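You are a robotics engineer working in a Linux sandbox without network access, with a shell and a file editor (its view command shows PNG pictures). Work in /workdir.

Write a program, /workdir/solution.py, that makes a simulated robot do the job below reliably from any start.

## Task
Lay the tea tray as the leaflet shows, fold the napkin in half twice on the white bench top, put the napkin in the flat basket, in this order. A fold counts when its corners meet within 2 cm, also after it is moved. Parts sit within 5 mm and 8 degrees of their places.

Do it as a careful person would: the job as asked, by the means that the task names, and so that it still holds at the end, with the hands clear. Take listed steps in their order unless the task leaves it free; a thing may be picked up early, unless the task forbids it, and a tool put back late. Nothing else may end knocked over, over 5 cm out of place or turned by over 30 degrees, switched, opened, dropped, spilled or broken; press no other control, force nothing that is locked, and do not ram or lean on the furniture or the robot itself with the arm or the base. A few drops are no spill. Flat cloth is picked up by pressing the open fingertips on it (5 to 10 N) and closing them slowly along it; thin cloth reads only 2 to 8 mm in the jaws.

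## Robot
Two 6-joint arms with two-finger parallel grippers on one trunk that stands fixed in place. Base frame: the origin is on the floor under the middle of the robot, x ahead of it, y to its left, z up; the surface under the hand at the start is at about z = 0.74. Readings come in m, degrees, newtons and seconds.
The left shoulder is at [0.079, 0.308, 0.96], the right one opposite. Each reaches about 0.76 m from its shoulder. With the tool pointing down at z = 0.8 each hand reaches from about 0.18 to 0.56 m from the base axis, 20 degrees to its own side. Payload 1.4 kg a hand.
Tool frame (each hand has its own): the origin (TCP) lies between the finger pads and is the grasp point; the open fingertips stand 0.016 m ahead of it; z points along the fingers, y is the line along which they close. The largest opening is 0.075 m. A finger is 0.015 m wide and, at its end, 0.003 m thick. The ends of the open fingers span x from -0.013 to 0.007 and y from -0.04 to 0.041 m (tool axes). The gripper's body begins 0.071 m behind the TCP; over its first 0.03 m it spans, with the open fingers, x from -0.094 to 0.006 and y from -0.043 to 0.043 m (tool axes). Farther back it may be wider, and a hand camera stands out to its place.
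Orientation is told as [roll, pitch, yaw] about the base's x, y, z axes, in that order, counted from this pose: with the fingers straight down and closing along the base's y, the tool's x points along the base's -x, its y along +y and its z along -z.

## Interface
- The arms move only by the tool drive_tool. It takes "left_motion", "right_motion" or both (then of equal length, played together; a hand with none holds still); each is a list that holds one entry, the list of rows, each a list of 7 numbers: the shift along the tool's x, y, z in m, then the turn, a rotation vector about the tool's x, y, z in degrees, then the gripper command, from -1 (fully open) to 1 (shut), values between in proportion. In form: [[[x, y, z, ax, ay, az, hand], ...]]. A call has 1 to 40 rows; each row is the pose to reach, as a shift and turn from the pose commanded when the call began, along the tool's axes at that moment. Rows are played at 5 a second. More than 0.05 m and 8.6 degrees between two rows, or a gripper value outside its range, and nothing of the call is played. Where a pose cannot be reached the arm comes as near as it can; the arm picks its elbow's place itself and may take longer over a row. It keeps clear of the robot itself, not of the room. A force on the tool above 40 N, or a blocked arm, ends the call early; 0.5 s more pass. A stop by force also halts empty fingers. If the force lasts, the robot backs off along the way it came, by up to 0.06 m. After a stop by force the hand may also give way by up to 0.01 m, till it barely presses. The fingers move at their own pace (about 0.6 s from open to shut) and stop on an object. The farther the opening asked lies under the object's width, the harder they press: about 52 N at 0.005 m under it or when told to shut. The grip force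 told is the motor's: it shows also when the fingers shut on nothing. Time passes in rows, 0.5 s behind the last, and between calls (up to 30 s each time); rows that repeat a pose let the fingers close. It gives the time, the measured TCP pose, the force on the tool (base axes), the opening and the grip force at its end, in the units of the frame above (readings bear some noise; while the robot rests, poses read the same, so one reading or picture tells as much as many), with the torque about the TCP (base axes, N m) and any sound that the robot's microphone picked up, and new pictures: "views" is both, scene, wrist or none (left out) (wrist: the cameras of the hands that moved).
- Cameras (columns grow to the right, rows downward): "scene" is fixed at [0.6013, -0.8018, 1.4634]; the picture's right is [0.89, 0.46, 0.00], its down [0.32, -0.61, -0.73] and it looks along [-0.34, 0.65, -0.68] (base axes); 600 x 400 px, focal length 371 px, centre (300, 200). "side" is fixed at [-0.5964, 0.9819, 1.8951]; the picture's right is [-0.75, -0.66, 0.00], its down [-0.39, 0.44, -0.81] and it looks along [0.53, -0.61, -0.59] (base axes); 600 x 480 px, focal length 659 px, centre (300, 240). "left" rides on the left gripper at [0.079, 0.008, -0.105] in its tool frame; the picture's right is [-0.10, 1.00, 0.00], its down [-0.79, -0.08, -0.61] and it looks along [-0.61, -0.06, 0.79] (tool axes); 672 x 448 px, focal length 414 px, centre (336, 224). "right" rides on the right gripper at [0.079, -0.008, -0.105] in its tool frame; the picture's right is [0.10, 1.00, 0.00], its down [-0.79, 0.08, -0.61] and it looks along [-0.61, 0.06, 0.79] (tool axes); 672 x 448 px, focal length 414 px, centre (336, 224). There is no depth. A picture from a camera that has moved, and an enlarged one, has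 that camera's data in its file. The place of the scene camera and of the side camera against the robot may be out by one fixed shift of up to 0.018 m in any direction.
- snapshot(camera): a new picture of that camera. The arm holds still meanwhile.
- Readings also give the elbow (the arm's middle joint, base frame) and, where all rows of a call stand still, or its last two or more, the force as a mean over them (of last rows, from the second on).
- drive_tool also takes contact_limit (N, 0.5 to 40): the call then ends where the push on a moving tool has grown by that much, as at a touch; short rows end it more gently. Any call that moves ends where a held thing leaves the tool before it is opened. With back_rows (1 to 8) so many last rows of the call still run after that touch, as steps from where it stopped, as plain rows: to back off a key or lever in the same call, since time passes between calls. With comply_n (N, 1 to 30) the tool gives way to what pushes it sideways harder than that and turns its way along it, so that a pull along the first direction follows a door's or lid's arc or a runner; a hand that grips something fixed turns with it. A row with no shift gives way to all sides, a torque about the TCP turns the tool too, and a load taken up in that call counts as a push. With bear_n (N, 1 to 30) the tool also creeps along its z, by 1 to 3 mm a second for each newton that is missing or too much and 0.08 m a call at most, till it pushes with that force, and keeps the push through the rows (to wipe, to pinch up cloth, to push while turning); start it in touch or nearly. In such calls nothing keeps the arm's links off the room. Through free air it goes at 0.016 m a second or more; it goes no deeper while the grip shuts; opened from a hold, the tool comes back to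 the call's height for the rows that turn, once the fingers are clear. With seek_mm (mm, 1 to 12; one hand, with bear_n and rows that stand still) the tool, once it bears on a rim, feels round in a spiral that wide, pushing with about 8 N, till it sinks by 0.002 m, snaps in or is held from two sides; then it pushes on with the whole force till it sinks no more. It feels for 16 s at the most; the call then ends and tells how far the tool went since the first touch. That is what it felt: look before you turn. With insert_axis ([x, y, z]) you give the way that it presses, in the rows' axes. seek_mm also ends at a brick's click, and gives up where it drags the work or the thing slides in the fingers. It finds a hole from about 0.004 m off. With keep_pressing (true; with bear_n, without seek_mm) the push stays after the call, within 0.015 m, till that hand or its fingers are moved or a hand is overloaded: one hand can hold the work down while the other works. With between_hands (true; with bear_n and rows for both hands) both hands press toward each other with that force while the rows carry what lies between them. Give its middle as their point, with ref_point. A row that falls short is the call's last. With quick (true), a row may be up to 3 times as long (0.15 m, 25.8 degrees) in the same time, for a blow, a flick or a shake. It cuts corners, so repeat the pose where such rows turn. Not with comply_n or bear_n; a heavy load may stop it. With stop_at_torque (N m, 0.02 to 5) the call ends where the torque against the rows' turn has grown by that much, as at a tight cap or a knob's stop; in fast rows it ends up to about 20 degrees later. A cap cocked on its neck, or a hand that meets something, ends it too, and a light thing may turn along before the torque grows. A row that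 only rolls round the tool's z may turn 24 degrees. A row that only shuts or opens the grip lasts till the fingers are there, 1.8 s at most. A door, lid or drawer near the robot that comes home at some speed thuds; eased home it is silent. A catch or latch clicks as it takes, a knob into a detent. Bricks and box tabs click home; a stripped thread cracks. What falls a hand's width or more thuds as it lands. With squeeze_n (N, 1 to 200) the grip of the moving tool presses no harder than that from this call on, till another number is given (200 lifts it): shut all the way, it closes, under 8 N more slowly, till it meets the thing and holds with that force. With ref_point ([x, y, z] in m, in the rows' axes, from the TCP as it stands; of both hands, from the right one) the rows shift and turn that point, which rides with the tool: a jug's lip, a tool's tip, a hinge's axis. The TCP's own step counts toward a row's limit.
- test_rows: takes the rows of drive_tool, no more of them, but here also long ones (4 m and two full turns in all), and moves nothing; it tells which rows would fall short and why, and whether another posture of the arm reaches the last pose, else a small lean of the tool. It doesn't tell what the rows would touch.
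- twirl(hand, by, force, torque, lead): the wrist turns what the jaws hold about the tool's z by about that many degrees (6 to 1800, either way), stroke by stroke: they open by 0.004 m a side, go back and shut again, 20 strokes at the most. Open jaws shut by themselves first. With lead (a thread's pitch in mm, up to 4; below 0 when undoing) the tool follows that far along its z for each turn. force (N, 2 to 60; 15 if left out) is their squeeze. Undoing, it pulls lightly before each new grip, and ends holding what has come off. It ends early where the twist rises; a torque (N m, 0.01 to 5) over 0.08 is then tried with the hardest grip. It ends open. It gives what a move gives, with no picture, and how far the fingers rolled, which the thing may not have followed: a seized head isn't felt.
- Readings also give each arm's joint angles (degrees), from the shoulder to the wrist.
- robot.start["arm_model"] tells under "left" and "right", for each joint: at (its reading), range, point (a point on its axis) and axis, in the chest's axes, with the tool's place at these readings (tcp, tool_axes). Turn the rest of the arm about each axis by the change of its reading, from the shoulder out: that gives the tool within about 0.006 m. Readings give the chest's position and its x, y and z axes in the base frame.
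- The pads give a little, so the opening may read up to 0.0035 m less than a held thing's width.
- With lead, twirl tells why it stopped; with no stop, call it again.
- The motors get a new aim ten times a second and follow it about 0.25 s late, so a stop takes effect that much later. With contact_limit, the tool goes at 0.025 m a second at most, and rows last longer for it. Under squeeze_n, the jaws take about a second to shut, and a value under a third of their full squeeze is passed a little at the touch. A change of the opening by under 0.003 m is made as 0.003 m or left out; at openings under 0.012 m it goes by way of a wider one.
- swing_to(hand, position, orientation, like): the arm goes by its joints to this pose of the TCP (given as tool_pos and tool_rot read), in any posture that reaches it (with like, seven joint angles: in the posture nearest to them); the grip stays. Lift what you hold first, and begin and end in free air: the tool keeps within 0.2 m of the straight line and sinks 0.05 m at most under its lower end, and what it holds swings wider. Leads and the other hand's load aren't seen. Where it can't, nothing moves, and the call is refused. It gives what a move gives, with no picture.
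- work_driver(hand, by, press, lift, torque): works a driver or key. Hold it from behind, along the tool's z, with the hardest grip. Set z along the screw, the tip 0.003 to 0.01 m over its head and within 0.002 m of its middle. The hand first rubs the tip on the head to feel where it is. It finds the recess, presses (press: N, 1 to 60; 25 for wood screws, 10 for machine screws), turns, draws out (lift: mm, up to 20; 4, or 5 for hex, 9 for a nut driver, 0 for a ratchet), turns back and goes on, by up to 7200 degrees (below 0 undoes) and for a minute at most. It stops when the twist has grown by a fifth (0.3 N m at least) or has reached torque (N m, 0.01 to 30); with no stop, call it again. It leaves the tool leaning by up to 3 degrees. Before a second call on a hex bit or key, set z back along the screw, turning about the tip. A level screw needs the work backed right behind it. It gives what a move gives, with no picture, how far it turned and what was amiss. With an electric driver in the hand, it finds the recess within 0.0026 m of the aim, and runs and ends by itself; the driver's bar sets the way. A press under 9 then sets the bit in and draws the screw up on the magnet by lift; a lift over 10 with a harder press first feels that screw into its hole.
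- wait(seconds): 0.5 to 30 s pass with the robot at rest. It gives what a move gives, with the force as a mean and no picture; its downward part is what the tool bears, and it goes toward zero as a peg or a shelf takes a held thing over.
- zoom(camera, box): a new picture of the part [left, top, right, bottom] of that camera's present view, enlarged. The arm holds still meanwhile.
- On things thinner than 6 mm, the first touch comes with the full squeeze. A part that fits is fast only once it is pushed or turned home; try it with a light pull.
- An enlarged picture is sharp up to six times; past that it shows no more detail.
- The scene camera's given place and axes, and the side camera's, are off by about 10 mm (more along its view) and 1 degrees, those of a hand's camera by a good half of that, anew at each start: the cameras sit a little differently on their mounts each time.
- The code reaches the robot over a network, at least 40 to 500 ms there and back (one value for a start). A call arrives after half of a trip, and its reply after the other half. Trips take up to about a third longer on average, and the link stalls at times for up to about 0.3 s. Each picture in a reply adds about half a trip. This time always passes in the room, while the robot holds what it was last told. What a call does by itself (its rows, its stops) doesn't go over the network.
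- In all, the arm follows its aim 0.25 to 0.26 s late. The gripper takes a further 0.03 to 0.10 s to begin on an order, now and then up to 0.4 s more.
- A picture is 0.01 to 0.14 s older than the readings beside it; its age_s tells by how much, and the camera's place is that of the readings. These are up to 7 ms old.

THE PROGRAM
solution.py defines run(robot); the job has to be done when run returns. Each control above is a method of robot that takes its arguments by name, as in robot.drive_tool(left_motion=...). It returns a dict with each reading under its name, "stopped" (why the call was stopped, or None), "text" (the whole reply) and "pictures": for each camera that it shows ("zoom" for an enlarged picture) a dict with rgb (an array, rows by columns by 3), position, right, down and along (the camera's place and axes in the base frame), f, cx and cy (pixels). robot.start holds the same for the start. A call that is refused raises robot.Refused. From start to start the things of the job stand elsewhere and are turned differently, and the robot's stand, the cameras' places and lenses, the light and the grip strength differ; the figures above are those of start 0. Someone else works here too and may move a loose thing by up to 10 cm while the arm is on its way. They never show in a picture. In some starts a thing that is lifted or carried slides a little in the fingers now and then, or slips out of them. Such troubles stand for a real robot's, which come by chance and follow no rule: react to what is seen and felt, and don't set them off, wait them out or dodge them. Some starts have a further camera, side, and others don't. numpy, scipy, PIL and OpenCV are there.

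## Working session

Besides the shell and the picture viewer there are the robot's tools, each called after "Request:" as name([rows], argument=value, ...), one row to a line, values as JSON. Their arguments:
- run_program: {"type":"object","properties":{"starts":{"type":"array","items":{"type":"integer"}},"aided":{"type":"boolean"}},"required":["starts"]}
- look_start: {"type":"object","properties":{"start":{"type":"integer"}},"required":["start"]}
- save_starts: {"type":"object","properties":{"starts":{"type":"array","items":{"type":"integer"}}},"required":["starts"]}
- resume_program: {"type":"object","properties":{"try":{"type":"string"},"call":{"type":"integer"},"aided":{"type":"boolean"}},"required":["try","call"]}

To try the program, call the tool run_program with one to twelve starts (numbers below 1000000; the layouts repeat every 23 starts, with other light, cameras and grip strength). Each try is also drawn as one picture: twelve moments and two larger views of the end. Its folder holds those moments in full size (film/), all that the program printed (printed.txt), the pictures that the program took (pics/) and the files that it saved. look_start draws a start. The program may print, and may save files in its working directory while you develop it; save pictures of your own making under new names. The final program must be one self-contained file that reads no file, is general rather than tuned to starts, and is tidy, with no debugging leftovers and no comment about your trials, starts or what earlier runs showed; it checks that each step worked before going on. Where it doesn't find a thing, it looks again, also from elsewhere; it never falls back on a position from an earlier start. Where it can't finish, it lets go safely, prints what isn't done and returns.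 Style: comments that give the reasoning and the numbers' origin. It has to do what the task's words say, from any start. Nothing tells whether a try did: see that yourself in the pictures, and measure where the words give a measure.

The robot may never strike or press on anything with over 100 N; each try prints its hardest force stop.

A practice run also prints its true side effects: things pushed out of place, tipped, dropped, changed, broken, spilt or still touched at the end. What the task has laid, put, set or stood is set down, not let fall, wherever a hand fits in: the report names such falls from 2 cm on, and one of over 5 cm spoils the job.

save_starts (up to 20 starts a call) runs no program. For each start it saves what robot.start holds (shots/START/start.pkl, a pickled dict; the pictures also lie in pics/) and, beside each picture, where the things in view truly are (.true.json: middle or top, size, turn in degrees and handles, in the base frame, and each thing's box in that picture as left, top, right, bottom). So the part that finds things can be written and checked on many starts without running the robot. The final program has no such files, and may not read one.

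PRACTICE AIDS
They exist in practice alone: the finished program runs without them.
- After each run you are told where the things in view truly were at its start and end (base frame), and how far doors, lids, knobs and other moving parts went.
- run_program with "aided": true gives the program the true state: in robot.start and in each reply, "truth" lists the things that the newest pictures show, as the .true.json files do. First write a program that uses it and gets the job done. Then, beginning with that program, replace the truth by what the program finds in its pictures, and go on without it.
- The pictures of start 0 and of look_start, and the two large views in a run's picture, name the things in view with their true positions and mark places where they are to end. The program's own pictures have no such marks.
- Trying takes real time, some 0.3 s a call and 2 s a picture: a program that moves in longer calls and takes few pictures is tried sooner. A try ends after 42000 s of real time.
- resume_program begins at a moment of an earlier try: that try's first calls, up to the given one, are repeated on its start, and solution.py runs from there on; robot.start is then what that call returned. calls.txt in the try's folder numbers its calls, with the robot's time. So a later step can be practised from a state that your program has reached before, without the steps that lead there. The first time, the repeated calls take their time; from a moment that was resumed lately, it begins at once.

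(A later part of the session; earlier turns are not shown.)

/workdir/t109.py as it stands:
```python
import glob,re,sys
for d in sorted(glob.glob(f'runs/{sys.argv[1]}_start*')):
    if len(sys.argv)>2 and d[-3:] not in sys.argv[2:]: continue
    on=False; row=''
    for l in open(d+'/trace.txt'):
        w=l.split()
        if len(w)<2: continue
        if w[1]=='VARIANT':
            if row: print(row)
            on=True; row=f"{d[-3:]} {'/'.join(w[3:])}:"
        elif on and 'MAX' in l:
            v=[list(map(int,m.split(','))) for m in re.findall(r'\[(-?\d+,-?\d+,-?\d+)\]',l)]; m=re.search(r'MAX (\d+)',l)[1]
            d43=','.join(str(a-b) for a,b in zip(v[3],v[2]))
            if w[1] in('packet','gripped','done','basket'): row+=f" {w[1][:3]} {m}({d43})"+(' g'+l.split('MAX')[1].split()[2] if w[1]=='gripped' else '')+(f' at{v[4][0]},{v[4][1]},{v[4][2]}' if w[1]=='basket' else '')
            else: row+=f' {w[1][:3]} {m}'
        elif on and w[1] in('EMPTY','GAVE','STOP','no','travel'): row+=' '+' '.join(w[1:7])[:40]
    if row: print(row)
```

```bash
cd /workdir && cat src/82_pinch.py src/90_run.py
```

```text
# ---------------------------------------------------------------- hands at the cloth

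class Pinch(namedtuple('Pinch', 'arm tips way lean tilt spin')):
    """A hand at the cloth, known by the middle of its fingertips.

    From straight down the fingers lean toward the compass direction `way` and tilt to the left of it.
    With a spin of 90 degrees about themselves, either way round, they close along `way`.
    """

    @property
    def axes(self):
        return about_z(self.way) @ turn([0, -self.lean, 0]) @ turn([self.tilt, 0, 0]) @ FINGERS_DOWN @ about_z(self.spin)

    def shifted(self, by):
        return self._replace(tips=self.tips + by)

    def backed(self, by):
        return self.shifted(-by * self.axes[:, 2])

    def opened(self, gap):
        """Where the hand is once it has opened this far with its lower finger staying put."""
        across_jaws = self.axes[:, 1]
        return self.shifted(gap / 2 * np.sign(across_jaws[2]) * across_jaws)

    def toward(self, other, share):
        return Pinch(self.arm, *(a + share * (b - a) for a, b in zip(self[1:], other[1:])))

    def posture(self, seed=None):
        return self.arm.solve(self.tips - FINGERTIP * self.axes[:, 2], self.axes, seed)

    def reached(self, seed):
        """The posture, with the fingers leaning outward by as much as a bent elbow demands."""
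        level = flat(self.arm.bearing(self.tips)[0] - np.pi / 2)
        for lean in rad(np.arange(0, 25, 2)):
            axes = turn(lean * level) @ self.axes
            q = self.arm.solve(self.tips - FINGERTIP * axes[:, 2], axes, seed)
            if q is not None and self.arm.elbow(q) > TIGHT_ELBOW:
                return q
        q = self.posture(seed)
        if q is None:
            raise Trouble(f'the {self.arm.side} arm does not reach that far')
        return q


# A pinch that the cloth calls for; the changes of its way, lean, tilt and spin (degrees) that the cloth
# puts up with; the opening; and a function that gives the other pinches that go with it.
Station = namedtuple('Station', 'pinch leeway gap company', defaults=(((), (), (), ()), 0.0, lambda pinch: []))
Plan = namedtuple('Plan', 'cost stages')
NO_PLAN = Plan(np.inf, None)
TIGHT_ELBOW = rad(31)


def strain(value, easy, limit):
    """A cost that grows from 0, where a value is easy, to 3 at its limit, and has no end beyond that."""
    share = (value - easy) / (limit - easy)
    return np.inf if share > 1 else 3 * max(0.0, share) ** 2


class Planner:
    """Picks, within the stations' leeway, pinches that the arms reach with ease and that keep them clear."""

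    def __init__(self, room):
        self.room = room
        # Near the tea set, each arm is some 5 mm unsure of where the other has put things.
        self.gauges = {arm: room.gauge(arm, alone=True, touching=True, margin=0.006) for arm in room.body.arms}

    def fit(self, station, change):
        """The station's pinch with a change, what it costs the arm, and the balls that fill the arm."""
        pinch = Pinch(*station.pinch[:2], *(np.array(station.pinch[2:]) + rad(change)))
        cost, balls = 0.0, []
        for one in [pinch] + station.company(pinch):
            q = one.posture()
            elbow = 0.0 if q is None else one.arm.elbow(q)
            if elbow < TIGHT_ELBOW:
                return pinch, np.inf, None
            play = np.minimum(q - one.arm.low, one.arm.high - q).min()
            cost = max(cost, strain(elbow, EASY_ELBOW + 0.1, TIGHT_ELBOW) + strain(play, rad(12), rad(1))
                       + strain(self.gauges[one.arm](q, station.gap), 0.02, 0.002))
            balls.append(arm_balls(one.arm, q, station.gap))
        return pinch, cost, [np.concatenate(column) for column in zip(*balls)]

    def choose(self, stage, changes_before, limit):
        """The cheapest pinches for one stage: (cost, pinches, their changes). Ten degrees of change cost 1."""
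        offers = [[((abs(change).sum() + abs(change - before).sum() / 2) / 10, change, cache(partial(self.fit, station, change)))
                   for change in np.array(list(product(*((0, *more) for more in station.leeway))))]
                  for station, before in zip(stage, changes_before)]
        best = limit, None, None
        for offer in sorted(product(*offers), key=lambda offer: sum(cost for cost, _, _ in offer)):
            costs, changes, fits = zip(*offer)
            if sum(costs) >= best[0]:
                break
            pinches, strains, balls = zip(*(fit() for fit in fits))
            cost = sum(costs) + sum(strains)
            if cost < best[0] and len(balls) == 2:
                (one, radii), (other, other_radii) = balls
                cost += strain((cdist(one, other) - radii[:, None] - other_radii).min(), 0.018, 0.004)
            if cost < best[0]:
                best = cost, list(pinches), changes
        return best

    def arrange(self, stages, limit=np.inf):
        """A plan, cheaper than `limit`, for stages that each hold a station for one hand or for both."""
        total, chosen, changes = 0.0, [], {}
        for stage in stages:
            arms = [station.pinch.arm for station in stage]
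            cost, pinches, new = self.choose(stage, [changes.get(arm, 0) for arm in arms], limit - total)
            if not pinches:
                return NO_PLAN
            total, chosen = total + cost, chosen + [pinches]
            changes.update(zip(arms, new))
        return Plan(total, chosen)


def move(room, stages, step=0.012, rows=None, **options):
    """Move the hands together through stages, each a pinch for every hand, by `step` a row or in so many rows a stage."""
    tracks = {pinch.arm: [pinch.arm.goal] for pinch in stages[0]}
    for before, after in zip([[arm.pinch for arm in tracks]] + stages, stages):
        count = rows or 1 + int(max(max(np.linalg.norm(b.tips - a.tips) / step, np.linalg.norm(turn_of(b.axes @ a.axes.T)) / rad(6))
                                    for a, b in zip(before, after)))
        for (a, b), row in product(zip(before, after), range(count)):
            tracks[a.arm].append(a.toward(b, (row + 1) / count).reached(tracks[a.arm][-1]))
    if not room.body.play({arm: track[1:] for arm, track in tracks.items()}, cloth=True, **options):
        raise Trouble('a hand was stopped at the napkin')
    for pinch in stages[-1]:
        pinch.arm.pinch = pinch


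def raised(pinches, by):
    return [pinch.shifted(by * UP) for pinch in pinches]


def hover(room, pinch, gap):
    """Take the open hand to a pinch by a clear way."""
    goal = pinch.posture()
    if goal is None or not room.go(pinch.arm, goal, gap):
        raise Trouble(f'no clear way for the {pinch.arm.side} hand to the napkin')
    pinch.arm.pinch = pinch


def feel_bench(arm, height):
    """The middle of the fingertips is known to be this far above the bench: take the arm's error in height out."""
    arm.shift = arm.shift - (arm.tips()[2] - BENCH - height) * UP


def change_jaws(room, pinches, gap):
    """Go to these pinches while the opening changes in step, by 8 mm a row."""
    count = 2 + int(abs(gap - pinches[0].arm.jaws) / 0.008)
    move(room, [pinches], rows=count, gaps={pinch.arm: np.linspace(pinch.arm.jaws, gap, count + 1)[1:] for pinch in pinches})


def shut(room, pinches, pushes=None):
    """Shut the jaws slowly, which a low squeeze does, and then hard."""
    for _ in range(4):
        move(room, [pinches], rows=1, gaps={pinch.arm: 0.0 for pinch in pinches}, pushes=pushes, squeeze_n=30)
        trace('slow', *[round(pinch.arm.gap * 1e3, 1) for pinch in pinches])
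        if all(pinch.arm.gap < 0.006 for pinch in pinches):
            break
    move(room, [pinches], rows=3, pushes=pushes, squeeze_n=200)


def check_cloth(pinches, least=0.0007):
    """The jaws read 1.1 mm on one ply and 1.6 to 2.2 mm on two."""
    for pinch in pinches:
        if pinch.arm.gap < least:
            raise Trouble(f'the {pinch.arm.side} hand has not got hold of the napkin')


def let_go(room, pinches, gap=0.016):
    """Open just enough, and draw the fingers out along themselves."""
    wide = [pinch.opened(gap) for pinch in pinches]
    change_jaws(room, wide, gap)
    move(room, [[pinch.backed(0.05) for pinch in wide]], 0.008)


def feel_cloth(pinches):
    """The fingertips rest on the cloth, a millimetre above these pinches."""
    for pinch in pinches:
        feel_bench(pinch.arm, pinch.tips[2] - BENCH + 0.001)


def press(room, pinches, force):
    """Press the fingertips on the cloth till the force reads right; gives the pushes for that."""
    pushes = {pinch.arm: 0.0 for pinch in pinches}
    for _ in range(4):
        more = {arm: np.clip(push + force - arm.force[2], 0, 20) for arm, push in pushes.items()}
        feel_cloth(pinches)
        for pinch in pinches:
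            pinch.arm.goal, pinch.arm.pinch = pinch.posture(pinch.arm.goal), pinch
        move(room, [pinches], rows=5, pushes={arm: np.interp(range(1, 6), [0, 3], [pushes[arm], more[arm]]) for arm in more})
        pushes = more
        if all(abs(arm.force[2] - force) < 1.5 for arm in pushes):
            break
    feel_cloth(pinches)
    return pushes


def unpress(room, pinches, pushes):
    move(room, [pinches], rows=3, pushes={arm: np.linspace(push, 0, 4)[1:] for arm, push in pushes.items()})


def lean_on(room, pinches, gap, force):
    """Bring the open hands straight down on the cloth and press; gives the pushes."""
    for pinch in raised(pinches, 0.05):
        hover(room, pinch, gap)
    check_unmoved(room, room.body.right)
    move(room, [raised(pinches, 0.025)])
    room.body.settle([pinch.arm for pinch in pinches], 0.001, 3)
    move(room, [raised(pinches, -0.004)], 0.004)
    return press(room, pinches, force)


def pinch_shut(room, pinches, gap, pushes, least=0.0007):
    """Shut the jaws, which press on the cloth, and take the pressure off."""
    shut(room, pinches, pushes)
    try:
        check_cloth(pinches, least)
    except Trouble:
        # Opening under pressure smooths a ridge out again.
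        move(room, [pinches], rows=6, gaps={arm: np.linspace(0.01, gap, 6) for arm in pushes}, pushes=pushes)
        raise
    finally:
        unpress(room, pinches, pushes)
    feel_cloth(pinches)


def astride(pinch, gap):
    """The open hand that shuts to this pinch with its lower fingertip keeping its height."""
    return pinch.shifted(gap / 2 * abs(pinch.axes[2, 1]) * UP)


def crease_company(gap, pinch):
    beside = astride(pinch, gap).shifted(-0.02 * flat(pinch.way))
    return [astride(pinch, gap), beside, beside.shifted(0.04 * UP)]


def touch_bench(room, pinch, height):
    """Learn the bench's level with the lower fingertip, which lies this far below the middle of the two."""
    move(room, [raised([pinch], 0.008)])
    room.body.settle([pinch.arm], 0.001, 3)
    move(room, [raised([pinch], -0.007)] * 2, 0.004)
    feel_bench(pinch.arm, height)


def take_crease(room, pinch, gap, run_up):
    """Grip a crease without pressing on it, which would shift the layers: the lower finger skims the bench.

    With `run_up` the hand advances as it shuts, so that the upper finger comes nearly straight down
    and does not drag the top layer of a crease that stands high.
    """
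    over, beside, above = crease_company(gap, pinch)
    hover(room, above, gap)
    check_unmoved(room, pinch.arm)
    touch_bench(room, beside, over.tips[2] - pinch.tips[2])
    way_in = [raised([beside], 0.005), raised([beside], 0.002)] if run_up else [*(raised([one], 0.022) for one in (beside, over)), [over]]
    move(room, way_in, 0.008)
    room.body.settle([pinch.arm], 0.001, 3)
    change_jaws(room, [pinch], 0.012)
    shut(room, [pinch])
    check_cloth([pinch])


def deeper(pinch, attempt):
    """Each new attempt at a crease bites 3 mm deeper."""
    return pinch.shifted(0.003 * attempt * flat(pinch.way))


def set_cloth_down(room):
    """After trouble: lower the shut hands together till one is 35 mm over the bench, clear of any rim, and open them."""
    arms = [arm for arm in room.body.arms if arm.jaws == 0 and not arm.load]
    for arm in arms:
        room.body.renew_aim(arm)
    drop = min((arm.tips()[2] - BENCH - 0.035 for arm in arms), default=0.0)
    tracks = {arm: straight(arm, arm.goal, arm.pose(arm.goal)[0] - drop * UP, arm.pose(arm.goal)[1]) for arm in arms}
    if drop > 0 and all(tracks.values()):
        room.body.play(tracks, cloth=True, contact_limit=20)
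    if arms:
        room.body.play({arm: [arm.goal] * 3 for arm in arms}, {arm: 0.03 for arm in arms})


# ---------------------------------------------------------------- the job

def work_napkin(room, step, folds, worked):
    """Do a step that starts from so many folds, again if need be, till the napkin's outline shows that it worked."""
    for attempt in range(4):
        if room.cloth.folds != folds:
            raise Trouble('the napkin does not lie in the shape that this step needs')
        try:
            step(room, attempt)
        except Trouble as trouble:
            print(f'Trying again: {trouble}.')
            set_cloth_down(room)
            back_off(room)
        find_napkin(room, FOLDED_EDGE)
        if worked(room.cloth):
            return
    raise Trouble('four attempts did not do it')


def fold_napkin(room):
    find_napkin(room, BENCH + 0.001)
    work_napkin(room, first_fold, 0, lambda cloth: cloth.folds == 1)
    work_napkin(room, second_fold, 1, lambda cloth: cloth.folds == 2)


def put_napkin_away(room):
    # An edge may lean on the basket's wall.
    work_napkin(room, stow, 2, lambda cloth: cloth.folds == 2 and abs(room.basket.local(cloth.outline)[:, :2]).max() < BASKET_HALF + 0.01)


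def run(robot):
    room = Room(Body(robot))
    steps = [(survey, 'finding the things'), (lay_tray, 'laying the tea tray'), (fold_napkin, 'folding the napkin twice'),
             (put_napkin_away, 'putting the napkin in the basket')]
    try:
        while steps:
            steps[0][0](room)
            del steps[0]
    except Exception as trouble:
        print(f'Giving up: {trouble}.')
    finally:
        print('Not done: ' + ', '.join(name for _, name in steps) + '.' if steps else 'All done.')
        for leave in (set_cloth_down, back_off, *(partial(Room.park, arm=arm) for arm in room.body.arms)):
            with suppress(Exception):
                leave(room)
```

```bash
cd /workdir && cat src/80_napkin.py src/20_arm.py src/25_body.py
```

```text
# ---------------------------------------------------------------- seeing the napkin

NAPKIN = Kind('napkin', None, [((0.14, 0.8), (-0.1, 0.035))], None)
NAPKIN_SIDE = 0.304
FOLDED_EDGE = BENCH + 0.005  # about how high its edges stand once it is folded
CLOTH_GRID = grid_over([0.13, -0.62], [0.76, 0.42], 0.001)


class Sheet(namedtuple('Sheet', 'origin way')):
    """A frame on the bench, in millimetres and degrees: v runs toward the compass direction `way`, u to its right."""

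    @property
    def u(self):
        return flat(self.way - np.pi / 2)

    @property
    def v(self):
        return flat(self.way)

    def at(self, u, v, z=0):
        return at_height(self.origin, BENCH) + (u * self.u + v * self.v + z * UP) / 1000

    def local(self, points):
        return (points - self.at(0, 0)) @ np.c_[self.u, self.v, UP] * 1000

    def moved(self, u, v):
        return Sheet(self.at(u, v), self.way)

    def halfway(self, other):
        return Sheet((self.origin + other.origin) / 2, (self.way + other.way) / 2)

    def pinch(self, arm, u, v, z, way, lean, tilt, spin):
        return Pinch(arm, self.at(u, v, z), self.way + rad(way), *rad([lean, tilt, spin]))


def off_tray(room, points):
    """The tray's wood is reddish too, so it must not count as cloth."""
    return (abs(room.tray.local(points)[..., :2]) > TRAY_HALF + 0.008).any(axis=-1)


class Cloth:
    """The napkin's outline as seen from above, pieced together from pictures; its edges lie about `level`."""

    def __init__(self, room, views, level):
        red, shown = np.zeros((2, *CLOTH_GRID.shape[:2]))
        for view in (view.without(room.parts) for view in views):
            red += view.from_above(tint_of(view, NAPKIN), CLOTH_GRID, level)
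            shown += view.from_above(view.clear, CLOTH_GRID, level)
        red = red / np.maximum(shown, 0.9) * off_tray(room, np.insert(CLOTH_GRID, 2, BENCH, axis=-1))
        # Closing by 15 mm takes out the white stripes.
        mask = cv2.morphologyEx((red > 0.5).astype(np.uint8), cv2.MORPH_CLOSE, np.ones((15, 15)))
        contour = max(cv2.findContours(mask, cv2.RETR_EXTERNAL, cv2.CHAIN_APPROX_NONE)[0], key=len, default=())
        if len(contour) < 120:
            raise Trouble('the napkin is not to be seen')
        columns, rows = contour[:, 0].T
        self.outline = np.insert(CLOTH_GRID[rows, columns], 2, BENCH, axis=1)
        self.sure = cv2.erode((shown > 0.9).astype(np.uint8), np.ones((15, 15)))[rows, columns] > 0
        (x, y), self.size, degrees = cv2.minAreaRect(self.outline[:, :2].astype(np.float32))
        self.middle, self.way, self.level = np.array([x, y, BENCH]), rad(degrees), level

    @property
    def folds(self):
        """How many of its two sides are halved; None if a side is neither whole nor half, within 3 cm."""
        halved = [side < 0.75 * NAPKIN_SIDE for side in self.size]
        if all(abs(side - NAPKIN_SIDE / (1 + half)) < 0.03 for side, half in zip(self.size, halved)):
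            return sum(halved)
        return None

    def farthest(self, direction):
        return self.outline[(self.outline @ direction).argmax()]

    def hem(self, point, outward):
        """Where the line through a point leaves the outline in this direction."""
        near = self.outline[abs((self.outline - point) @ cross(UP, outward)) < 0.007]
        if not len(near):
            raise Trouble('the napkin has an odd shape')
        reach = (near - point) @ outward
        return point + np.median(reach[reach > reach.max() - 0.008]) * outward

    def middle_of_side(self, outward):
        """The point of a side that lies halfway between the two hems that meet it."""
        along = cross(UP, outward)
        ends = [self.hem(self.farthest(outward + way) - 0.018 * outward, way) for way in (along, -along)]
        return self.hem((ends[0] + ends[1]) / 2, outward)

    def squared(self, way):
        """The frame in the outline's middle that runs along its sides and most nearly this way."""
        return Sheet(self.middle, way + wrapped(4 * (self.way - way)) / 4)

    def near_left(self, way):
        """The frame in the near left corner that runs along the near side, a crease.

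        The crease's rounded back shows about 5 mm inside of where a finger meets it.
        """
        rough = self.squared(way)
        quarter = np.ptp(rough.local(self.outline)[:, 0]) / 4
        a, b = (self.hem(rough.at(u, 0), -rough.v) for u in (-1.3 * quarter, 1.3 * quarter))
        sheet = Sheet(a, heading(b - a) + np.pi / 2)
        left = self.hem(sheet.at(0, 35), -sheet.u)
        return Sheet(self.hem(left + 0.02 * sheet.u, -sheet.v), sheet.way).moved(-25, -6)


def outline_near(room, spot, level):
    """Look at the napkin, which lay about this spot, till all of its outline has been seen, or nearly all; else None.

    The two arms' pictures disagree by some millimetres, so the right one, which grips the creases, looks first.
    """
    views, cloth = [], None
    for arm, swing in zip([room.body.right] * 4 + [None] * 3, (0, -35, 35, -60, 0, 60, -30)):
        views += islice(looks_at(room, spot, [swing], 0, 0.38, arm), 1)
        with suppress(Trouble):
            cloth = Cloth(room, views, level)
            if cloth.sure.mean() > 0.97:
                break
            spot = cloth.outline[~cloth.sure].mean(axis=0)
    return cloth if cloth and cloth.sure.mean() > 0.8 else None


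def find_napkin(room, level):
    """Take the napkin's outline: where it should be, or else wherever looks over the whole bench show it."""
    way = room.napkin.way if room.napkin else 0.0
    room.cloth = room.napkin and outline_near(room, room.napkin.origin, level)
    for looks in (OVERVIEW[:4], OVERVIEW[4:]):
        with suppress(Trouble):
            room.cloth = room.cloth or outline_near(room, Cloth(room, looks_everywhere(room, looks), level).middle, level)
    if not room.cloth:
        raise Trouble('the napkin is not to be seen')
    room.napkin = room.cloth.squared(way)
    trace('CLOTH', np.round(room.cloth.size, 3), room.cloth.middle, round(np.degrees(room.napkin.way)), round(room.cloth.sure.mean(), 2))


def check_unmoved(room, arm):
    """What a hand's camera shows of the napkin's outline must lie about where it was taken; gives how far off it lies."""
    now = Cloth(room, [room.body.look(arm)], room.cloth.level)
    near = now.outline[now.sure & (np.linalg.norm(now.outline - arm.tips(), axis=1) < 0.2)]
    if len(near) < 60:
        return np.zeros(3)
    taken, shifts = cKDTree(room.cloth.outline), np.insert(grid_over([-0.024] * 2, [0.025] * 2, 0.001).reshape(-1, 2), 2, 0, axis=1)
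    # One straight hem tells nothing along itself, so of shifts that fit alike the least is taken.
    misfits = np.minimum(taken.query(near[::4] - shifts[:, None])[0], 0.008).mean(axis=1) + 0.02 * np.linalg.norm(shifts, axis=1)
    trace('unmoved', len(near), np.percentile(taken.query(near)[0], 70).round(3), shifts[misfits.argmin()] * 1e3, misfits.min().round(4))
    if np.percentile(taken.query(near)[0], 70) > 0.022:
        raise Trouble('the napkin has been moved')
    return shifts[misfits.argmin()]


def flat_corner(room, view, near, outward):
    """The corner, pointing `outward`, of cloth that lies flat within 5 cm of a place, and whether it shows in full."""
    cloth = Cloth(room, [view], BENCH + 0.002)
    reach = np.where(np.linalg.norm(cloth.outline - near, axis=1) < 0.05, cloth.outline @ outward, -np.inf)
    if not np.isfinite(reach.max()):
        return near + 0.015 * outward, False
    return cloth.outline[reach.argmax()], cloth.sure[reach.argmax()]


def raised_corner(room, views, near, outward):
    """The corner, pointing `outward`, of cloth that stands in the air near a place, where two sight lines cross."""
    across_rays = []
    for view in views:
        pixels = grid_over([0.5, 0.5], view.size, 1).swapaxes(0, 1)
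        red = tint_of(view, NAPKIN) * view.without(room.parts).clear * off_tray(room, view.on_level(pixels, TRAY_RIM))
        expected, beyond = view.pixels(np.array([near, near + 0.01 * outward]))
        pieces = cv2.connectedComponents(((red > 0.5) & (np.linalg.norm(pixels - expected, axis=2) < 90)).astype(np.uint8))[1]
        sizes = np.bincount(pieces.ravel())
        cloth = pixels[(pieces > 0) & (sizes[pieces] > 60)]
        if not len(cloth):
            raise Trouble('the raised corner of the napkin is not to be seen')
        ray = unit(view.rays(cloth[(cloth @ (beyond - expected)).argmax()]))
        across_rays.append(np.eye(3) - np.outer(ray, ray))
    return np.linalg.solve(sum(across_rays), sum(plane @ view.place for plane, view in zip(across_rays, views)))


# ---------------------------------------------------------------- the arms

JOINTS = [0, 1, 3, 4, 5, 6]  # the third of the seven readings is not a joint
FULL_GAP = 0.075
FINGERTIP = 0.016  # ahead of the TCP
# Nominal place and rotation vector of each hand camera in its tool frame.
MOUNTS = {'left': ([0.0792, 0.0079, -0.1054], [-0.4969, -0.5473, 1.6017]),
          'right': ([0.0794, -0.0078, -0.1045], [-0.5336, -0.4839, 1.4153])}
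# How far each joint trails its command when it slides (friction over stiffness).
FRICTION = rad([0.24, 0.65, 0.55, 0.42, 0.40, 0.40])
# The joints' stiffness in N m per radian, from how far the arm gives under a known push.
STIFFNESS = np.array([80.0, 80.0, 80.0, 10.0, 10.0, 10.0])
# How far each joint gives beyond its reading, per metre of lever to the hand's weight.
GIVE = np.array([0.0, 0.02, 0.0, 0.18, 0.2, 0.0])
# The elbow is straight at 14 degrees. Near that the arm can no longer correct its reach, and
# the joints' friction reads as a force large enough to stop it; so it stays well bent if it can.
STRAIGHT_ELBOW, LEAST_ELBOW, EASY_ELBOW = rad([14, 27, 44])


class Arm:
    """Kinematics, calibration and state of one arm.

    Joint angles are always the motors' readings. Poses are true ones: the
    wrist sits some degrees off its readings and the whole arm a few
    centimetres off its place, which `offset` and `shift` make good.
    """

    def __init__(self, start, side):
        model, chest = start['arm_model'][side], np.array(start['chest position'])
        self.side, self.sign = side, 1 if side == 'left' else -1
        self.model_at = rad(model['at'])[JOINTS]
        self.low, self.high = rad(model['range'])[JOINTS].T + rad([[2.5], [-2.5]])
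        self.low[2] = LEAST_ELBOW
        self.points = np.array(model['point'])[JOINTS] + chest
        self.axes = unit(np.array(model['axis'])[JOINTS])
        self.twists = np.zeros((6, 4, 4))
        self.twists[:, :3] = np.dstack([cross(np.eye(3), self.axes[:, None]), cross(self.points, self.axes)])
        self.tcp = np.array(model['tcp']) + chest
        self.tool_axes = squared_up(np.array(model['tool_axes']).T)
        self.offset, self.shift = np.zeros(6), np.zeros(3)
        self.mount, self.mount_axes = np.array(MOUNTS[side][0]), turn(MOUNTS[side][1])
        self.q = self.model_at.copy()
        self.read(start)
        self.jaws = self.gap            # the opening last asked for
        self.goal = self.q.copy()       # where the joints were last meant to go
        self.drag = np.zeros(6)         # the command's lead over that, against friction
        self.sag = np.zeros(6)          # and against load, learnt from the readings
        self.aim = self.chain(self.q)[:2]
        self.load = self.held = None    # the part in the fingers, and its pose in the tool frame
        self.way_back = None          # the move that would return it
        self.pinch = None               # where it was last sent while at the napkin
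        self.white = np.full(3, 150, np.float32)  # the bench as this hand's camera last saw it

    def chain(self, q):
        """Tool place and axes, and each joint's point and axis, of the ideal arm."""
        angles = (q - self.model_at)[:, None, None]
        steps = np.eye(4) + np.sin(angles) * self.twists + (1 - np.cos(angles)) * (self.twists @ self.twists)
        frames = np.array(list(accumulate(steps, np.dot)))
        axes, places = frames[:, :3, :3], frames[:, :3, 3]
        return (axes[5] @ self.tcp + places[5], axes[5] @ self.tool_axes,
                (axes @ self.points[:, :, None])[:, :, 0] + places, (axes @ self.axes[:, :, None])[:, :, 0])

    def unchain(self, place, axes, seed, low, high):
        """Joint angles of the ideal arm for a pose, and how far they miss it."""
        q, miss = np.clip(seed, low, high), np.inf
        for _ in range(40):
            p, r, points, directions = self.chain(q)
            error = np.concatenate([place - p, 0.2 * turn_of(axes @ r.T)])
            before, miss = miss, np.linalg.norm(error)
            if miss < 3e-5 or abs(before - miss) < 2e-3 * miss:
                break
            jacobian = np.concatenate([cross(directions, p - points).T, 0.2 * directions.T])
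            step = np.linalg.solve(jacobian.T @ jacobian + 1e-5 * np.eye(6), jacobian.T @ error)
            q = np.clip(q + step * min(1.0, 0.5 / (abs(step).max() + 1e-9)), low, high)
        return q, miss

    def joints_read_at(self, place, axes):
        """Joint readings behind a pose reading, which is finer than they are."""
        return self.unchain(place, axes, self.q, self.low - 0.08, self.high + 0.08)[0]

    def read(self, reply):
        self.q = rad(reply[self.side + '_joint angles'])[JOINTS]
        axes = Rotation.from_euler('xyz', reply[self.side + '_tool_rot'], degrees=True).as_matrix()
        self.q = self.joints_read_at(np.array(reply[self.side + '_tool_pos']), axes @ FINGERS_DOWN)
        self.gap = reply[self.side + '_finger_gap']
        self.force = np.array(reply[self.side + '_force'])

    def give(self, q):
        place, axes, points, directions = self.chain(q)
        lever = place - 0.1 * axes[:, 2] - points
        return GIVE * (directions[:, 1] * lever[:, 0] - directions[:, 0] * lever[:, 1])

    def true_chain(self, q):
        place, axes, points, _ = self.chain(q + self.offset + self.give(q + self.offset))
        return place + self.shift, axes, points + self.shift

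    def pose(self, q=None):
        return self.true_chain(self.q if q is None else q)[:2]

    def bearing(self, place):
        """Compass direction and distance of a place from the shoulder's upright axis."""
        way = place - self.shift - self.points[0]
        return heading(way), np.hypot(way[0], way[1])

    def elbow(self, q):
        """The elbow's bend: as it reads or, if that is less, as the stretch to the wrist's true place has it."""
        shoulder, elbow, wrist = self.chain(q + self.offset)[2][1:4]
        stretch, upper, fore = np.linalg.norm([wrist + self.shift - shoulder, elbow - shoulder, wrist - elbow], axis=1)
        return min(q[2], STRAIGHT_ELBOW + 2 * np.arccos(min(1.0, stretch / (upper + fore))))

    def solve(self, place, axes, seed=None):
        """Joint readings that put the tool truly at this pose, or None."""
        if seed is None:
            azimuth = self.bearing(place)[0]
            twist = wrapped(heading(axes[:, 1]) - np.pi / 2 - azimuth)
            seed = np.array([-self.sign * azimuth, 0.6, 1.4, 0.9, np.pi / 2, self.sign * twist])
        q, miss = self.unchain(place - self.shift, axes, seed + self.offset,
                               self.low + self.offset, self.high + self.offset)
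        if miss > 3e-4:
            return None
        q = q - self.offset - self.give(q - self.give(q))
        return q if self.elbow(q) > LEAST_ELBOW else None

    def upright(self, axes):
        """The tool axes nearest to these that hold the load upright."""
        top = axes @ self.held[1][:, 2]
        return turn(cross(top, UP) / np.sinc(np.arccos(min(1.0, top[2])) / np.pi)) @ axes

    def tips(self):
        place, axes = self.pose()
        return place + FINGERTIP * axes[:, 2]

    def lead_per_newton(self, q):
        """The command's lead that presses the fingertips straight down.

        A command that merely lies below the bench would also tip the hand, for the joints give unequally.
        """
        place, axes, points, directions = self.chain(q + self.offset)
        return -cross(directions, place + FINGERTIP * axes[:, 2] - points)[:, 2] / STIFFNESS

    def rows(self, track, gaps, pushes):
        """drive_tool rows for a track of joint angles, led ahead by friction, sag and the push."""
        place, axes = self.aim
        rows = []
        for q, gap, push in zip(track, gaps, pushes):
            self.drag = np.clip(self.drag + 6 * (q - self.goal), -FRICTION, FRICTION)
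            self.goal = q
            lead = self.drag + self.sag + push * self.lead_per_newton(q)
            self.aim = self.chain(np.clip(q + lead, self.low - 0.035, self.high + 0.035))[:2]
            rows.append([*(axes.T @ (self.aim[0] - place)), *np.degrees(turn_of(axes.T @ self.aim[1])),
                         np.clip(1 - 2 * gap / FULL_GAP, -1, 1)])
        self.jaws = gaps[-1]
        return [[[float(value) for value in row] for row in rows]]

    def learn_miss(self):
        """Lead the next command by what the last one missed; a joint that must turn back crosses its friction."""
        miss = self.goal - self.q
        back = (miss * self.drag < 0) & (abs(miss) > rad(0.12))
        self.drag[back] = 0.5 * FRICTION[back] * np.sign(miss[back])
        self.sag = np.clip(self.sag + 0.9 * miss, -rad(4), rad(4))


class Body:
    """Moves the arms and takes their pictures."""

    def __init__(self, robot):
        self.robot = robot
        self.left, self.right = self.arms = Arm(robot.start, 'left'), Arm(robot.start, 'right')

    def other(self, arm):
        return self.right if arm is self.left else self.left

    def take(self, reply):
        for arm in self.arms:
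            arm.read(reply)
        return reply

    def play(self, tracks, gaps=None, pushes=None, cloth=False, **options):
        """Play joint tracks ({arm: rows}) of equal length; gaps and pushes give each arm's opening and downward push.

        Limp cloth can set off the robot's slip stop while it is still held, so with `cloth` the move goes on after that.
        It also goes on where the robot, to spare its trunk, stays up to 12 mm short of a row.
        """
        count, first = len(next(iter(tracks.values()))), 0
        plans = {arm: (track, np.broadcast_to((gaps or {}).get(arm, arm.jaws), count),
                       np.broadcast_to((pushes or {}).get(arm, 0.0), count)) for arm, track in tracks.items()}
        while first < count:
            motions = {arm.side + '_motion': arm.rows(*(column[first:first + 40] for column in plan))
                       for arm, plan in plans.items()}
            try:
                reply = self.take(self.robot.drive_tool(**motions, **options))
            except self.robot.Refused as refusal:
                reply = {'stopped': f'refused: {refusal}', 'text': ''}
            slip = cloth and re.search(r'row (\d+).*left the tool', reply['stopped'] or '')
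            short = re.findall(r'(left|right) hand out of reach[^(]*?(\d+) \(.*?short by ([\d.]+) m', reply['text'])
            for side, last_row, _ in short:
                arm = getattr(self, side)
                if int(last_row) == min(40, count - first):
                    arm.aim = arm.chain(arm.q + arm.drag + arm.sag)[:2]
            first += int(slip[1]) if slip else 40
            if slip:
                for arm in tracks:
                    arm.goal, arm.aim = arm.q.copy(), arm.chain(arm.q)[:2]
                first = min(first, count - 1)
            elif reply['stopped'] or reply['text'].count('out of reach') > sum(float(by) <= 0.012 for _, _, by in short):
                trace('STOP', reply['stopped'], short)
                for arm in tracks:
                    self.lose_aim(arm)
                return False
        return True

    @staticmethod
    def lose_aim(arm):
        """After a stop the robot's command lies about where the arm is."""
        arm.goal, arm.drag, arm.sag = arm.q.copy(), np.zeros(6), np.zeros(6)
        arm.aim = arm.chain(arm.q)[:2]

    def renew_aim(self, arm):
        """In free air, command the present pose outright, so that the command is known again."""
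        place, axes = arm.chain(arm.q)[:2]
        angles = Rotation.from_matrix(axes @ FINGERS_DOWN).as_euler('xyz', degrees=True)
        self.lose_aim(arm)
        try:
            self.take(self.robot.swing_to(hand=arm.side, position=place.tolist(), orientation=angles.tolist(),
                                          like=np.insert(np.degrees(arm.q), 2, 0.0).tolist()))
        except self.robot.Refused:
            pass

    def settle(self, arms, within=0.001, tries=4):
        """Nudge the command till the readings are at the goal."""
        for _ in range(tries):
            off = [arm for arm in arms if np.linalg.norm(arm.pose()[0] - arm.pose(arm.goal)[0]) > within]
            if not off:
                break
            for arm in off:
                arm.learn_miss()
            self.play({arm: [arm.goal] for arm in off})

    def look(self, arm):
        picture = self.robot.snapshot(camera=arm.side)['pictures'][arm.side]
        return View(picture, arm)


def filled(corners, step):
    """Joint postures with more put between them, so that no joint turns by over `step` at once."""
    return [corners[0]] + [q for a, b in zip(corners, corners[1:])
                           for q in np.linspace(a, b, 2 + int(abs(b - a).max() / step))[1:]]


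def paced(arm, corners, step, sweep=rad(6.5)):
    """Rows through joint postures, at most `step` metres and `sweep` apart, easing in and out."""
    fine = np.array(filled(corners, 0.1))
    poses = [arm.pose(q) for q in fine]
    lengths = [max(np.linalg.norm(b[0] - a[0]) / step, np.linalg.norm(turn_of(b[1] @ a[1].T)) / sweep, 1e-6)
               for a, b in zip(poses, poses[1:])]
    along = np.r_[0, np.cumsum(lengths)]
    count = int(np.ceil(along[-1] + 1))
    speeds = np.minimum(1, 0.5 * np.minimum(np.arange(1, count + 1), np.arange(count, 0, -1)))
    marks = np.cumsum(speeds) / speeds.sum() * along[-1]
    return np.array([np.interp(marks, along, column) for column in fine.T]).T


def straight(arm, start, place, axes, spacing=0.015):
    """Postures along a straight line from posture `start` to a pose, or None."""
    p, r = arm.pose(start)
    swing = turn_of(axes @ r.T)
    count = int(max(np.linalg.norm(place - p) / spacing, np.linalg.norm(swing) / 0.12)) + 1
    track = [start]
    for t in np.arange(1, count + 1) / count:
        track.append(arm.solve(p + t * (place - p), turn(t * swing) @ r, track[-1]))
        if track[-1] is None:
            return None
    return track
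```

```bash
cd /workdir && cat t106.py | head -50; python3 t106.py 047; python3 t109.py 047
```

```text
import glob,sys,re,numpy as np
from scipy.spatial.distance import cdist
R=[]
def P(l): return np.array([eval(x) for x in re.findall(r'\[-?\d+,-?\d+,-?\d+\]',l)])
for run in sys.argv[1:]:
  for d in sorted(glob.glob(f'runs/{run}_start*')):
    try: T=open(d+'/trace.txt').read().split('\n')
    except Exception: continue
    g={}
    for l in T:
        w=l.split()
        if len(w)>2 and w[1] in('strip','corner','hang','apex','lower','low','packet') and w[1] not in g and len(P(l))>=4: g[w[1]]=P(l)
    if 'packet' not in g or 'strip' not in g: continue
    s,p,h,lo=g['strip'],g['packet'][:4,:2],g['hang'],g['lower']
    b,t=p[0]-p[1],p[3]-p[2]; off=(p[2]+p[3]-p[0]-p[1])/2
    cen=p.copy().astype(float); cen[2:]-=off
    outl=p.copy().astype(float); outl[2:]-=[p[2:,0].min()-p[:2,0].min(),p[2:,1].max()-p[:2,1].max()]
    f=lambda v:'%4d%4d'%tuple(v[:2])
    print(f"{d[5:].replace('_start','/'):8s} strip 1-2{f(s[0]-s[1])} 4-3{f(s[3]-s[2])} | cornererr{f(g['corner'][4]-g['corner'][2:4].mean(0))} hang43 v{(h[3]-h[2])[1]:4d} z{(h[3]-h[2])[2]:4d} mv{h[2:4,1].mean():4.0f} mz{h[2:4,2].mean():4.0f}| lowerr{f(lo[4]-lo[:2].mean(0))} | 1-2{f(b)} 4-3{f(t)} off{f(off)} max {cdist(p,p).max():3.0f} centred {cdist(cen,cen).max():3.0f} outl {cdist(outl,outl).max():3.0f}")
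047/211  strip 1-2   4   2 4-3   4  -4 | cornererr  -1  -3 hang43 v  -9 z  -3 mv 150 mz 312| lowerr  -5  -4 | 1-2  15   2 4-3  11  -6 off -21  -4 max  34 centred  15 outl  15
047/236  strip 1-2   4   4 4-3   4  -1 | cornererr  -3   2 hang43 v  -9 z  -4 mv 144 mz 315| lowerr   0  -2 | 1-2   5  -4 4-3  15  -1 off  -5   1 max  16 centred  15 outl  15
047/239  strip 1-2   2   3 4-3   4  -5 | cornererr   0  -3 hang43 v -11 z   3 mv 152 mz 302| lowerr   6   9 | 1-2   0  24 4-3   3  -7 off  -3  13 max  29 centred  24 outl  24
047/245  strip 1-2   3   6 4-3   4  -5 | cornererr  -4   0 hang43 v -10 z  -1 mv 145 mz 316| lowerr  -2  -4 | 1-2  10   4 4-3  12  -5 off  -2  -3 max  13 centred  13 outl  13
047/247  strip 1-2   2   3 4-3   4  -4 | cornererr  -1   1 hang43 v -12 z   4 mv 144 mz 303| lowerr  -5  -4 | 1-2  18   6 4-3   4  -8 off -22 -12 max  35 centred  19 outl  19
047/248  strip 1-2   3   3 4-3   5  -5 | cornererr  -2  -3 hang43 v -11 z   1 mv 146 mz 298| lowerr   2  -2 | 1-2   9  -2 4-3   5 -10 off  -7  -2 max  15 centred  11 outl  11
047/251  strip 1-2   3   4 4-3   5  -2 | cornererr  -4  -3 hang43 v -10 z   2 mv 147 mz 305| lowerr  -3  -5 | 1-2   8   0 4-3  10  -5 off -12  -2 max  21 centred  11 outl  11
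047/252  strip 1-2   4   3 4-3   4  -4 | cornererr   0  -3 hang43 v -12 z   3 mv 149 mz 304| lowerr   0  -6 | 1-2   7   1 4-3   9  -8 off -11  -2 max  19 centred  12 outl  12
047/254  strip 1-2   3   3 4-3   3  -3 | cornererr   1   0 hang43 v -12 z   4 mv 149 mz 301| lowerr   1  -3 | 1-2   8   0 4-3   8  -8 off   0   6 max  13 centred  11 outl  11
047/256  strip 1-2   3   3 4-3   5  -2 | cornererr  -3   1 hang43 v -12 z   1 mv 148 mz 308| lowerr   0  -3 | 1-2  12   0 4-3  10  -9 off -10  -2 max  21 centred  13 outl  13
047/261  strip 1-2   4   2 4-3   4  -8 | cornererr  -1  -6 hang43 v -14 z   4 mv 155 mz 300| lowerr  -5  -6 | 1-2  14   5 4-3   9  -9 off  -3   3 max  16 centred  15 outl  15
047/263  strip 1-2   3   5 4-3   4  -3 | cornererr  -4  -3 hang43 v -12 z   1 mv 149 mz 312| lowerr -21  -2 | 1-2  43   1 4-3  11  -9 off -19  -1 max  46 centred  43 outl  43
```

```bash
cd /workdir && cat exp/probe.py; cat exp/zf.py | head -120; ls exp old
```

```text
ROOM=[None]; ORDER=[2,1,0,3]
SHOTS={'fin':(40,90,40),'apex':(90,70,60),'low':(75,70,20),'gripped':(100,70,10),'entry':(0,200,10),'in':(0,0,20)}
def fmt(L): return [str(l.round().astype(int).tolist()).replace(' ','') for l in np.atleast_2d(L)]
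def picture(tag,at,arm=None):
    robot=LOG[0]; robot.tag=tag
    if arm: robot.snapshot(camera=arm.side)
    else: shot(robot,at,55)
    robot.tag=''
def probe(label,sheet,value=None,idx=None):
    robot=LOG[0]; C=nap(robot); gaps=['%.1f'%(a.gap*1e3) for a in ROOM[0].body.arms]
    if label in SHOTS and PICS[0]: picture(label,sheet.at(*SHOTS[label]))
    if C is None: trace(label,'no truth',*gaps); return value
    C=C[ORDER]; L=sheet.local(C)
    if idx is not None:
        true=C[idx:idx+2].mean(0); miss=value-true
        if idx==0: miss[2]=0
        trace(label,*fmt(L),'seen',*fmt(sheet.local(value)),'off %d'%(np.linalg.norm(miss)*1e3)); return value if np.linalg.norm(miss)<TRUST[0] else (true if idx else at_height(true,BENCH))
    if label in('down','low','packet','gripped','entry','in','done','basket'):
        trace(label,*fmt(L-L.mean(0)),'at',*fmt(L.mean(0)),'MAX %d'%(cdist(C,C).max()*1e3),*gaps,'' if value is None else round(value))
    else: trace(label,*fmt(L),*gaps,'' if value is None else round(value))
PICS=[True]; TRUST=[.012]
def guarded(body):
    def run(robot):
        robot,room,n=setup(robot); ROOM[0]=room
        try: body(robot,room,n)
        except Trouble as e:
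            import traceback; trace('GAVE UP',e,[f.name+str(f.lineno) for f in traceback.extract_tb(e.__traceback__)])
        except Exception:
            import traceback; trace(traceback.format_exc()); print('CRASH')
        finally: save_room(robot,room)
    return run
def devs(name,plan):
    trace('PLAN',name,round(plan.cost,1))
PROBE=[None]
USE='230 232 235 239 242 245 247 250 210 211 209 212'.split()
W=91
def bench_packet(room):
    packet=PROBE[0]=room.cloth.near_left(room.napkin.way); probe('packet',packet); return packet
def basket_jog(robot,room,kind,over,force):
    right=room.body.right; trace('VARIANT',0,kind,over,force)
    box=PROBE[0]=Sheet(room.basket.place,basket_sheet(room).way-np.pi/2); probe('packet',box)
    C=nap(robot)[ORDER]; top=box.local(C[3]); du,dv=-W-over-top[0],W+over-top[1]
    start=box.pinch(right,top[0]+45,top[1]-45,8,0,0,0,0)
    plan=Planner(room).arrange([[Station(start,((),(10,20),(),(45,-45)))]])
    ways={'diag':[du*box.u+dv*box.v],'uv':[du*box.u,du*box.u+dv*box.v],'u':[du*box.u]}[kind]
    trace('travel',round(du),round(dv)); stroke(room,plan.stages[0][0],[w/1e3 for w in ways],force); probe('done',box)
    robot.tag='basketview'; find_napkin(room,BENCH+.009); robot.tag=''
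def tried(room,f,*a):
    try: f(*a)
    except Trouble as e: trace('EMPTY',e); set_cloth_down(room); back_off(room); find_napkin(room,BENCH+.005)
def bench_jog(room,side,travel,force):
    right=room.body.right; trace('VARIANT',0,side,travel,force); packet=bench_packet(room)
    if side=='u': p=packet.local(room.cloth.hem(packet.at(60,118),-packet.u)); fence=packet.pinch(right,p[0]-7,118,0,90,0,0,90)
    else: p=packet.local(room.cloth.hem(packet.at(35,90),packet.v)); fence=packet.pinch(right,35,p[1]+7,0,0,0,0,-90)
    plan=Planner(room).arrange([[Station(fence,((),(),(10,-10,20,-20),(180,-180)),.064)]])
    if not plan.stages: trace('no plan'); return
    room.park(room.body.left); jog(room,plan.stages[0][0],.064,travel/1e3,force); probe('done',packet); find_napkin(room,BENCH+.005)
def corner_test(room,depth,lean):
    right=room.body.right; trace('VARIANT',0,'corner',depth,lean); packet=bench_packet(room)
    out=unit(packet.u-packet.v); tip=room.cloth.farthest(out)
    grip=Pinch(right,tip-depth/1e3*out+.001*UP,packet.way+rad(45),rad(lean),0.,rad(90))
    plan=Planner(room).arrange([[Station(grip,((15,30),(),(10,-10,-20),(-180,)),.05,partial(crease_company,.05))]])
    if not plan.stages: trace('no plan'); return
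    grip=plan.stages[0][0]; trace('cost',round(plan.cost,1),np.degrees([grip.way-packet.way,grip.tilt,grip.spin]).round()); room.park(room.body.left)
    take_crease(room,grip,.05,False); probe('gripped',packet); picture('shut',None,right)
    move(room,[[grip.shifted(.022*UP+.008*packet.u)],[grip.shifted(.045*UP+.025*packet.u)]],.008); probe('in',packet); picture('up',packet.at(140,60,10))
    end=grip.shifted(.008*UP+.035*packet.u); move(room,[[end]],.008); let_go(room,[end],.04); move(room,[raised([right.pinch],.03)]); probe('done',packet); find_napkin(room,BENCH+.005)
@guarded
def run(robot,room,n):
    i=USE.index(n) if n in USE else 0; PICS[0]=False; TRUST[0]=1e9
    room.napkin=Sheet(at_height(nap(robot).mean(0),BENCH),0.)
    globals()['was_moved']=lambda room,thing:False
    fold_napkin(room)
    if i%2==0:
        for side in('u','v'): tried(room,bench_jog,room,side,(20,28)[i//2%2],(5,8)[i//4%2])
    else: tried(room,corner_test,room,(12,18)[i//2%2],(35,25)[i//4%2])
    trace('VARIANT',0,'stow')
    for attempt in range(3):
        try: stow(room,attempt); break
        except Trouble as e: trace('EMPTY',e); set_cloth_down(room); back_off(room); find_napkin(room,BENCH+.005)
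    move(room,[raised([room.body.right.pinch],.03)]); probe('basket',basket_sheet(room)); robot.tag='basketview'; find_napkin(room,BENCH+.009); robot.tag=''
    V=[('diag',3,4),('uv',3,4),('diag',10,4),('diag',3,7),('uv',10,7),('u',6,4)]
    for k in(i//2,i//2+2+i%2): tried(room,basket_jog,robot,room,*V[k%6])
exp:
a.py
b.py
base.py
c.py
cals.py
carry.py
common.py
d.py
devlog.py
e.py
f.py
fold.py
full.py
g.py
grip.py
h.py
i.py
j.py
k.py
kin.py
l.py
m.py
n.py
nap.py
o.py
p.py
pinch.py
probe.py
q.py
r.py
s.py
t.py
tools.py
u.py
v.py
w.py
x.py
y.py
z.py
za.py
zb.py
zc.py
zd.py
ze.py
zf.py
zg.py

old:
src_037
src_040
src_042
src_043
src_044
src_046
src_047
```

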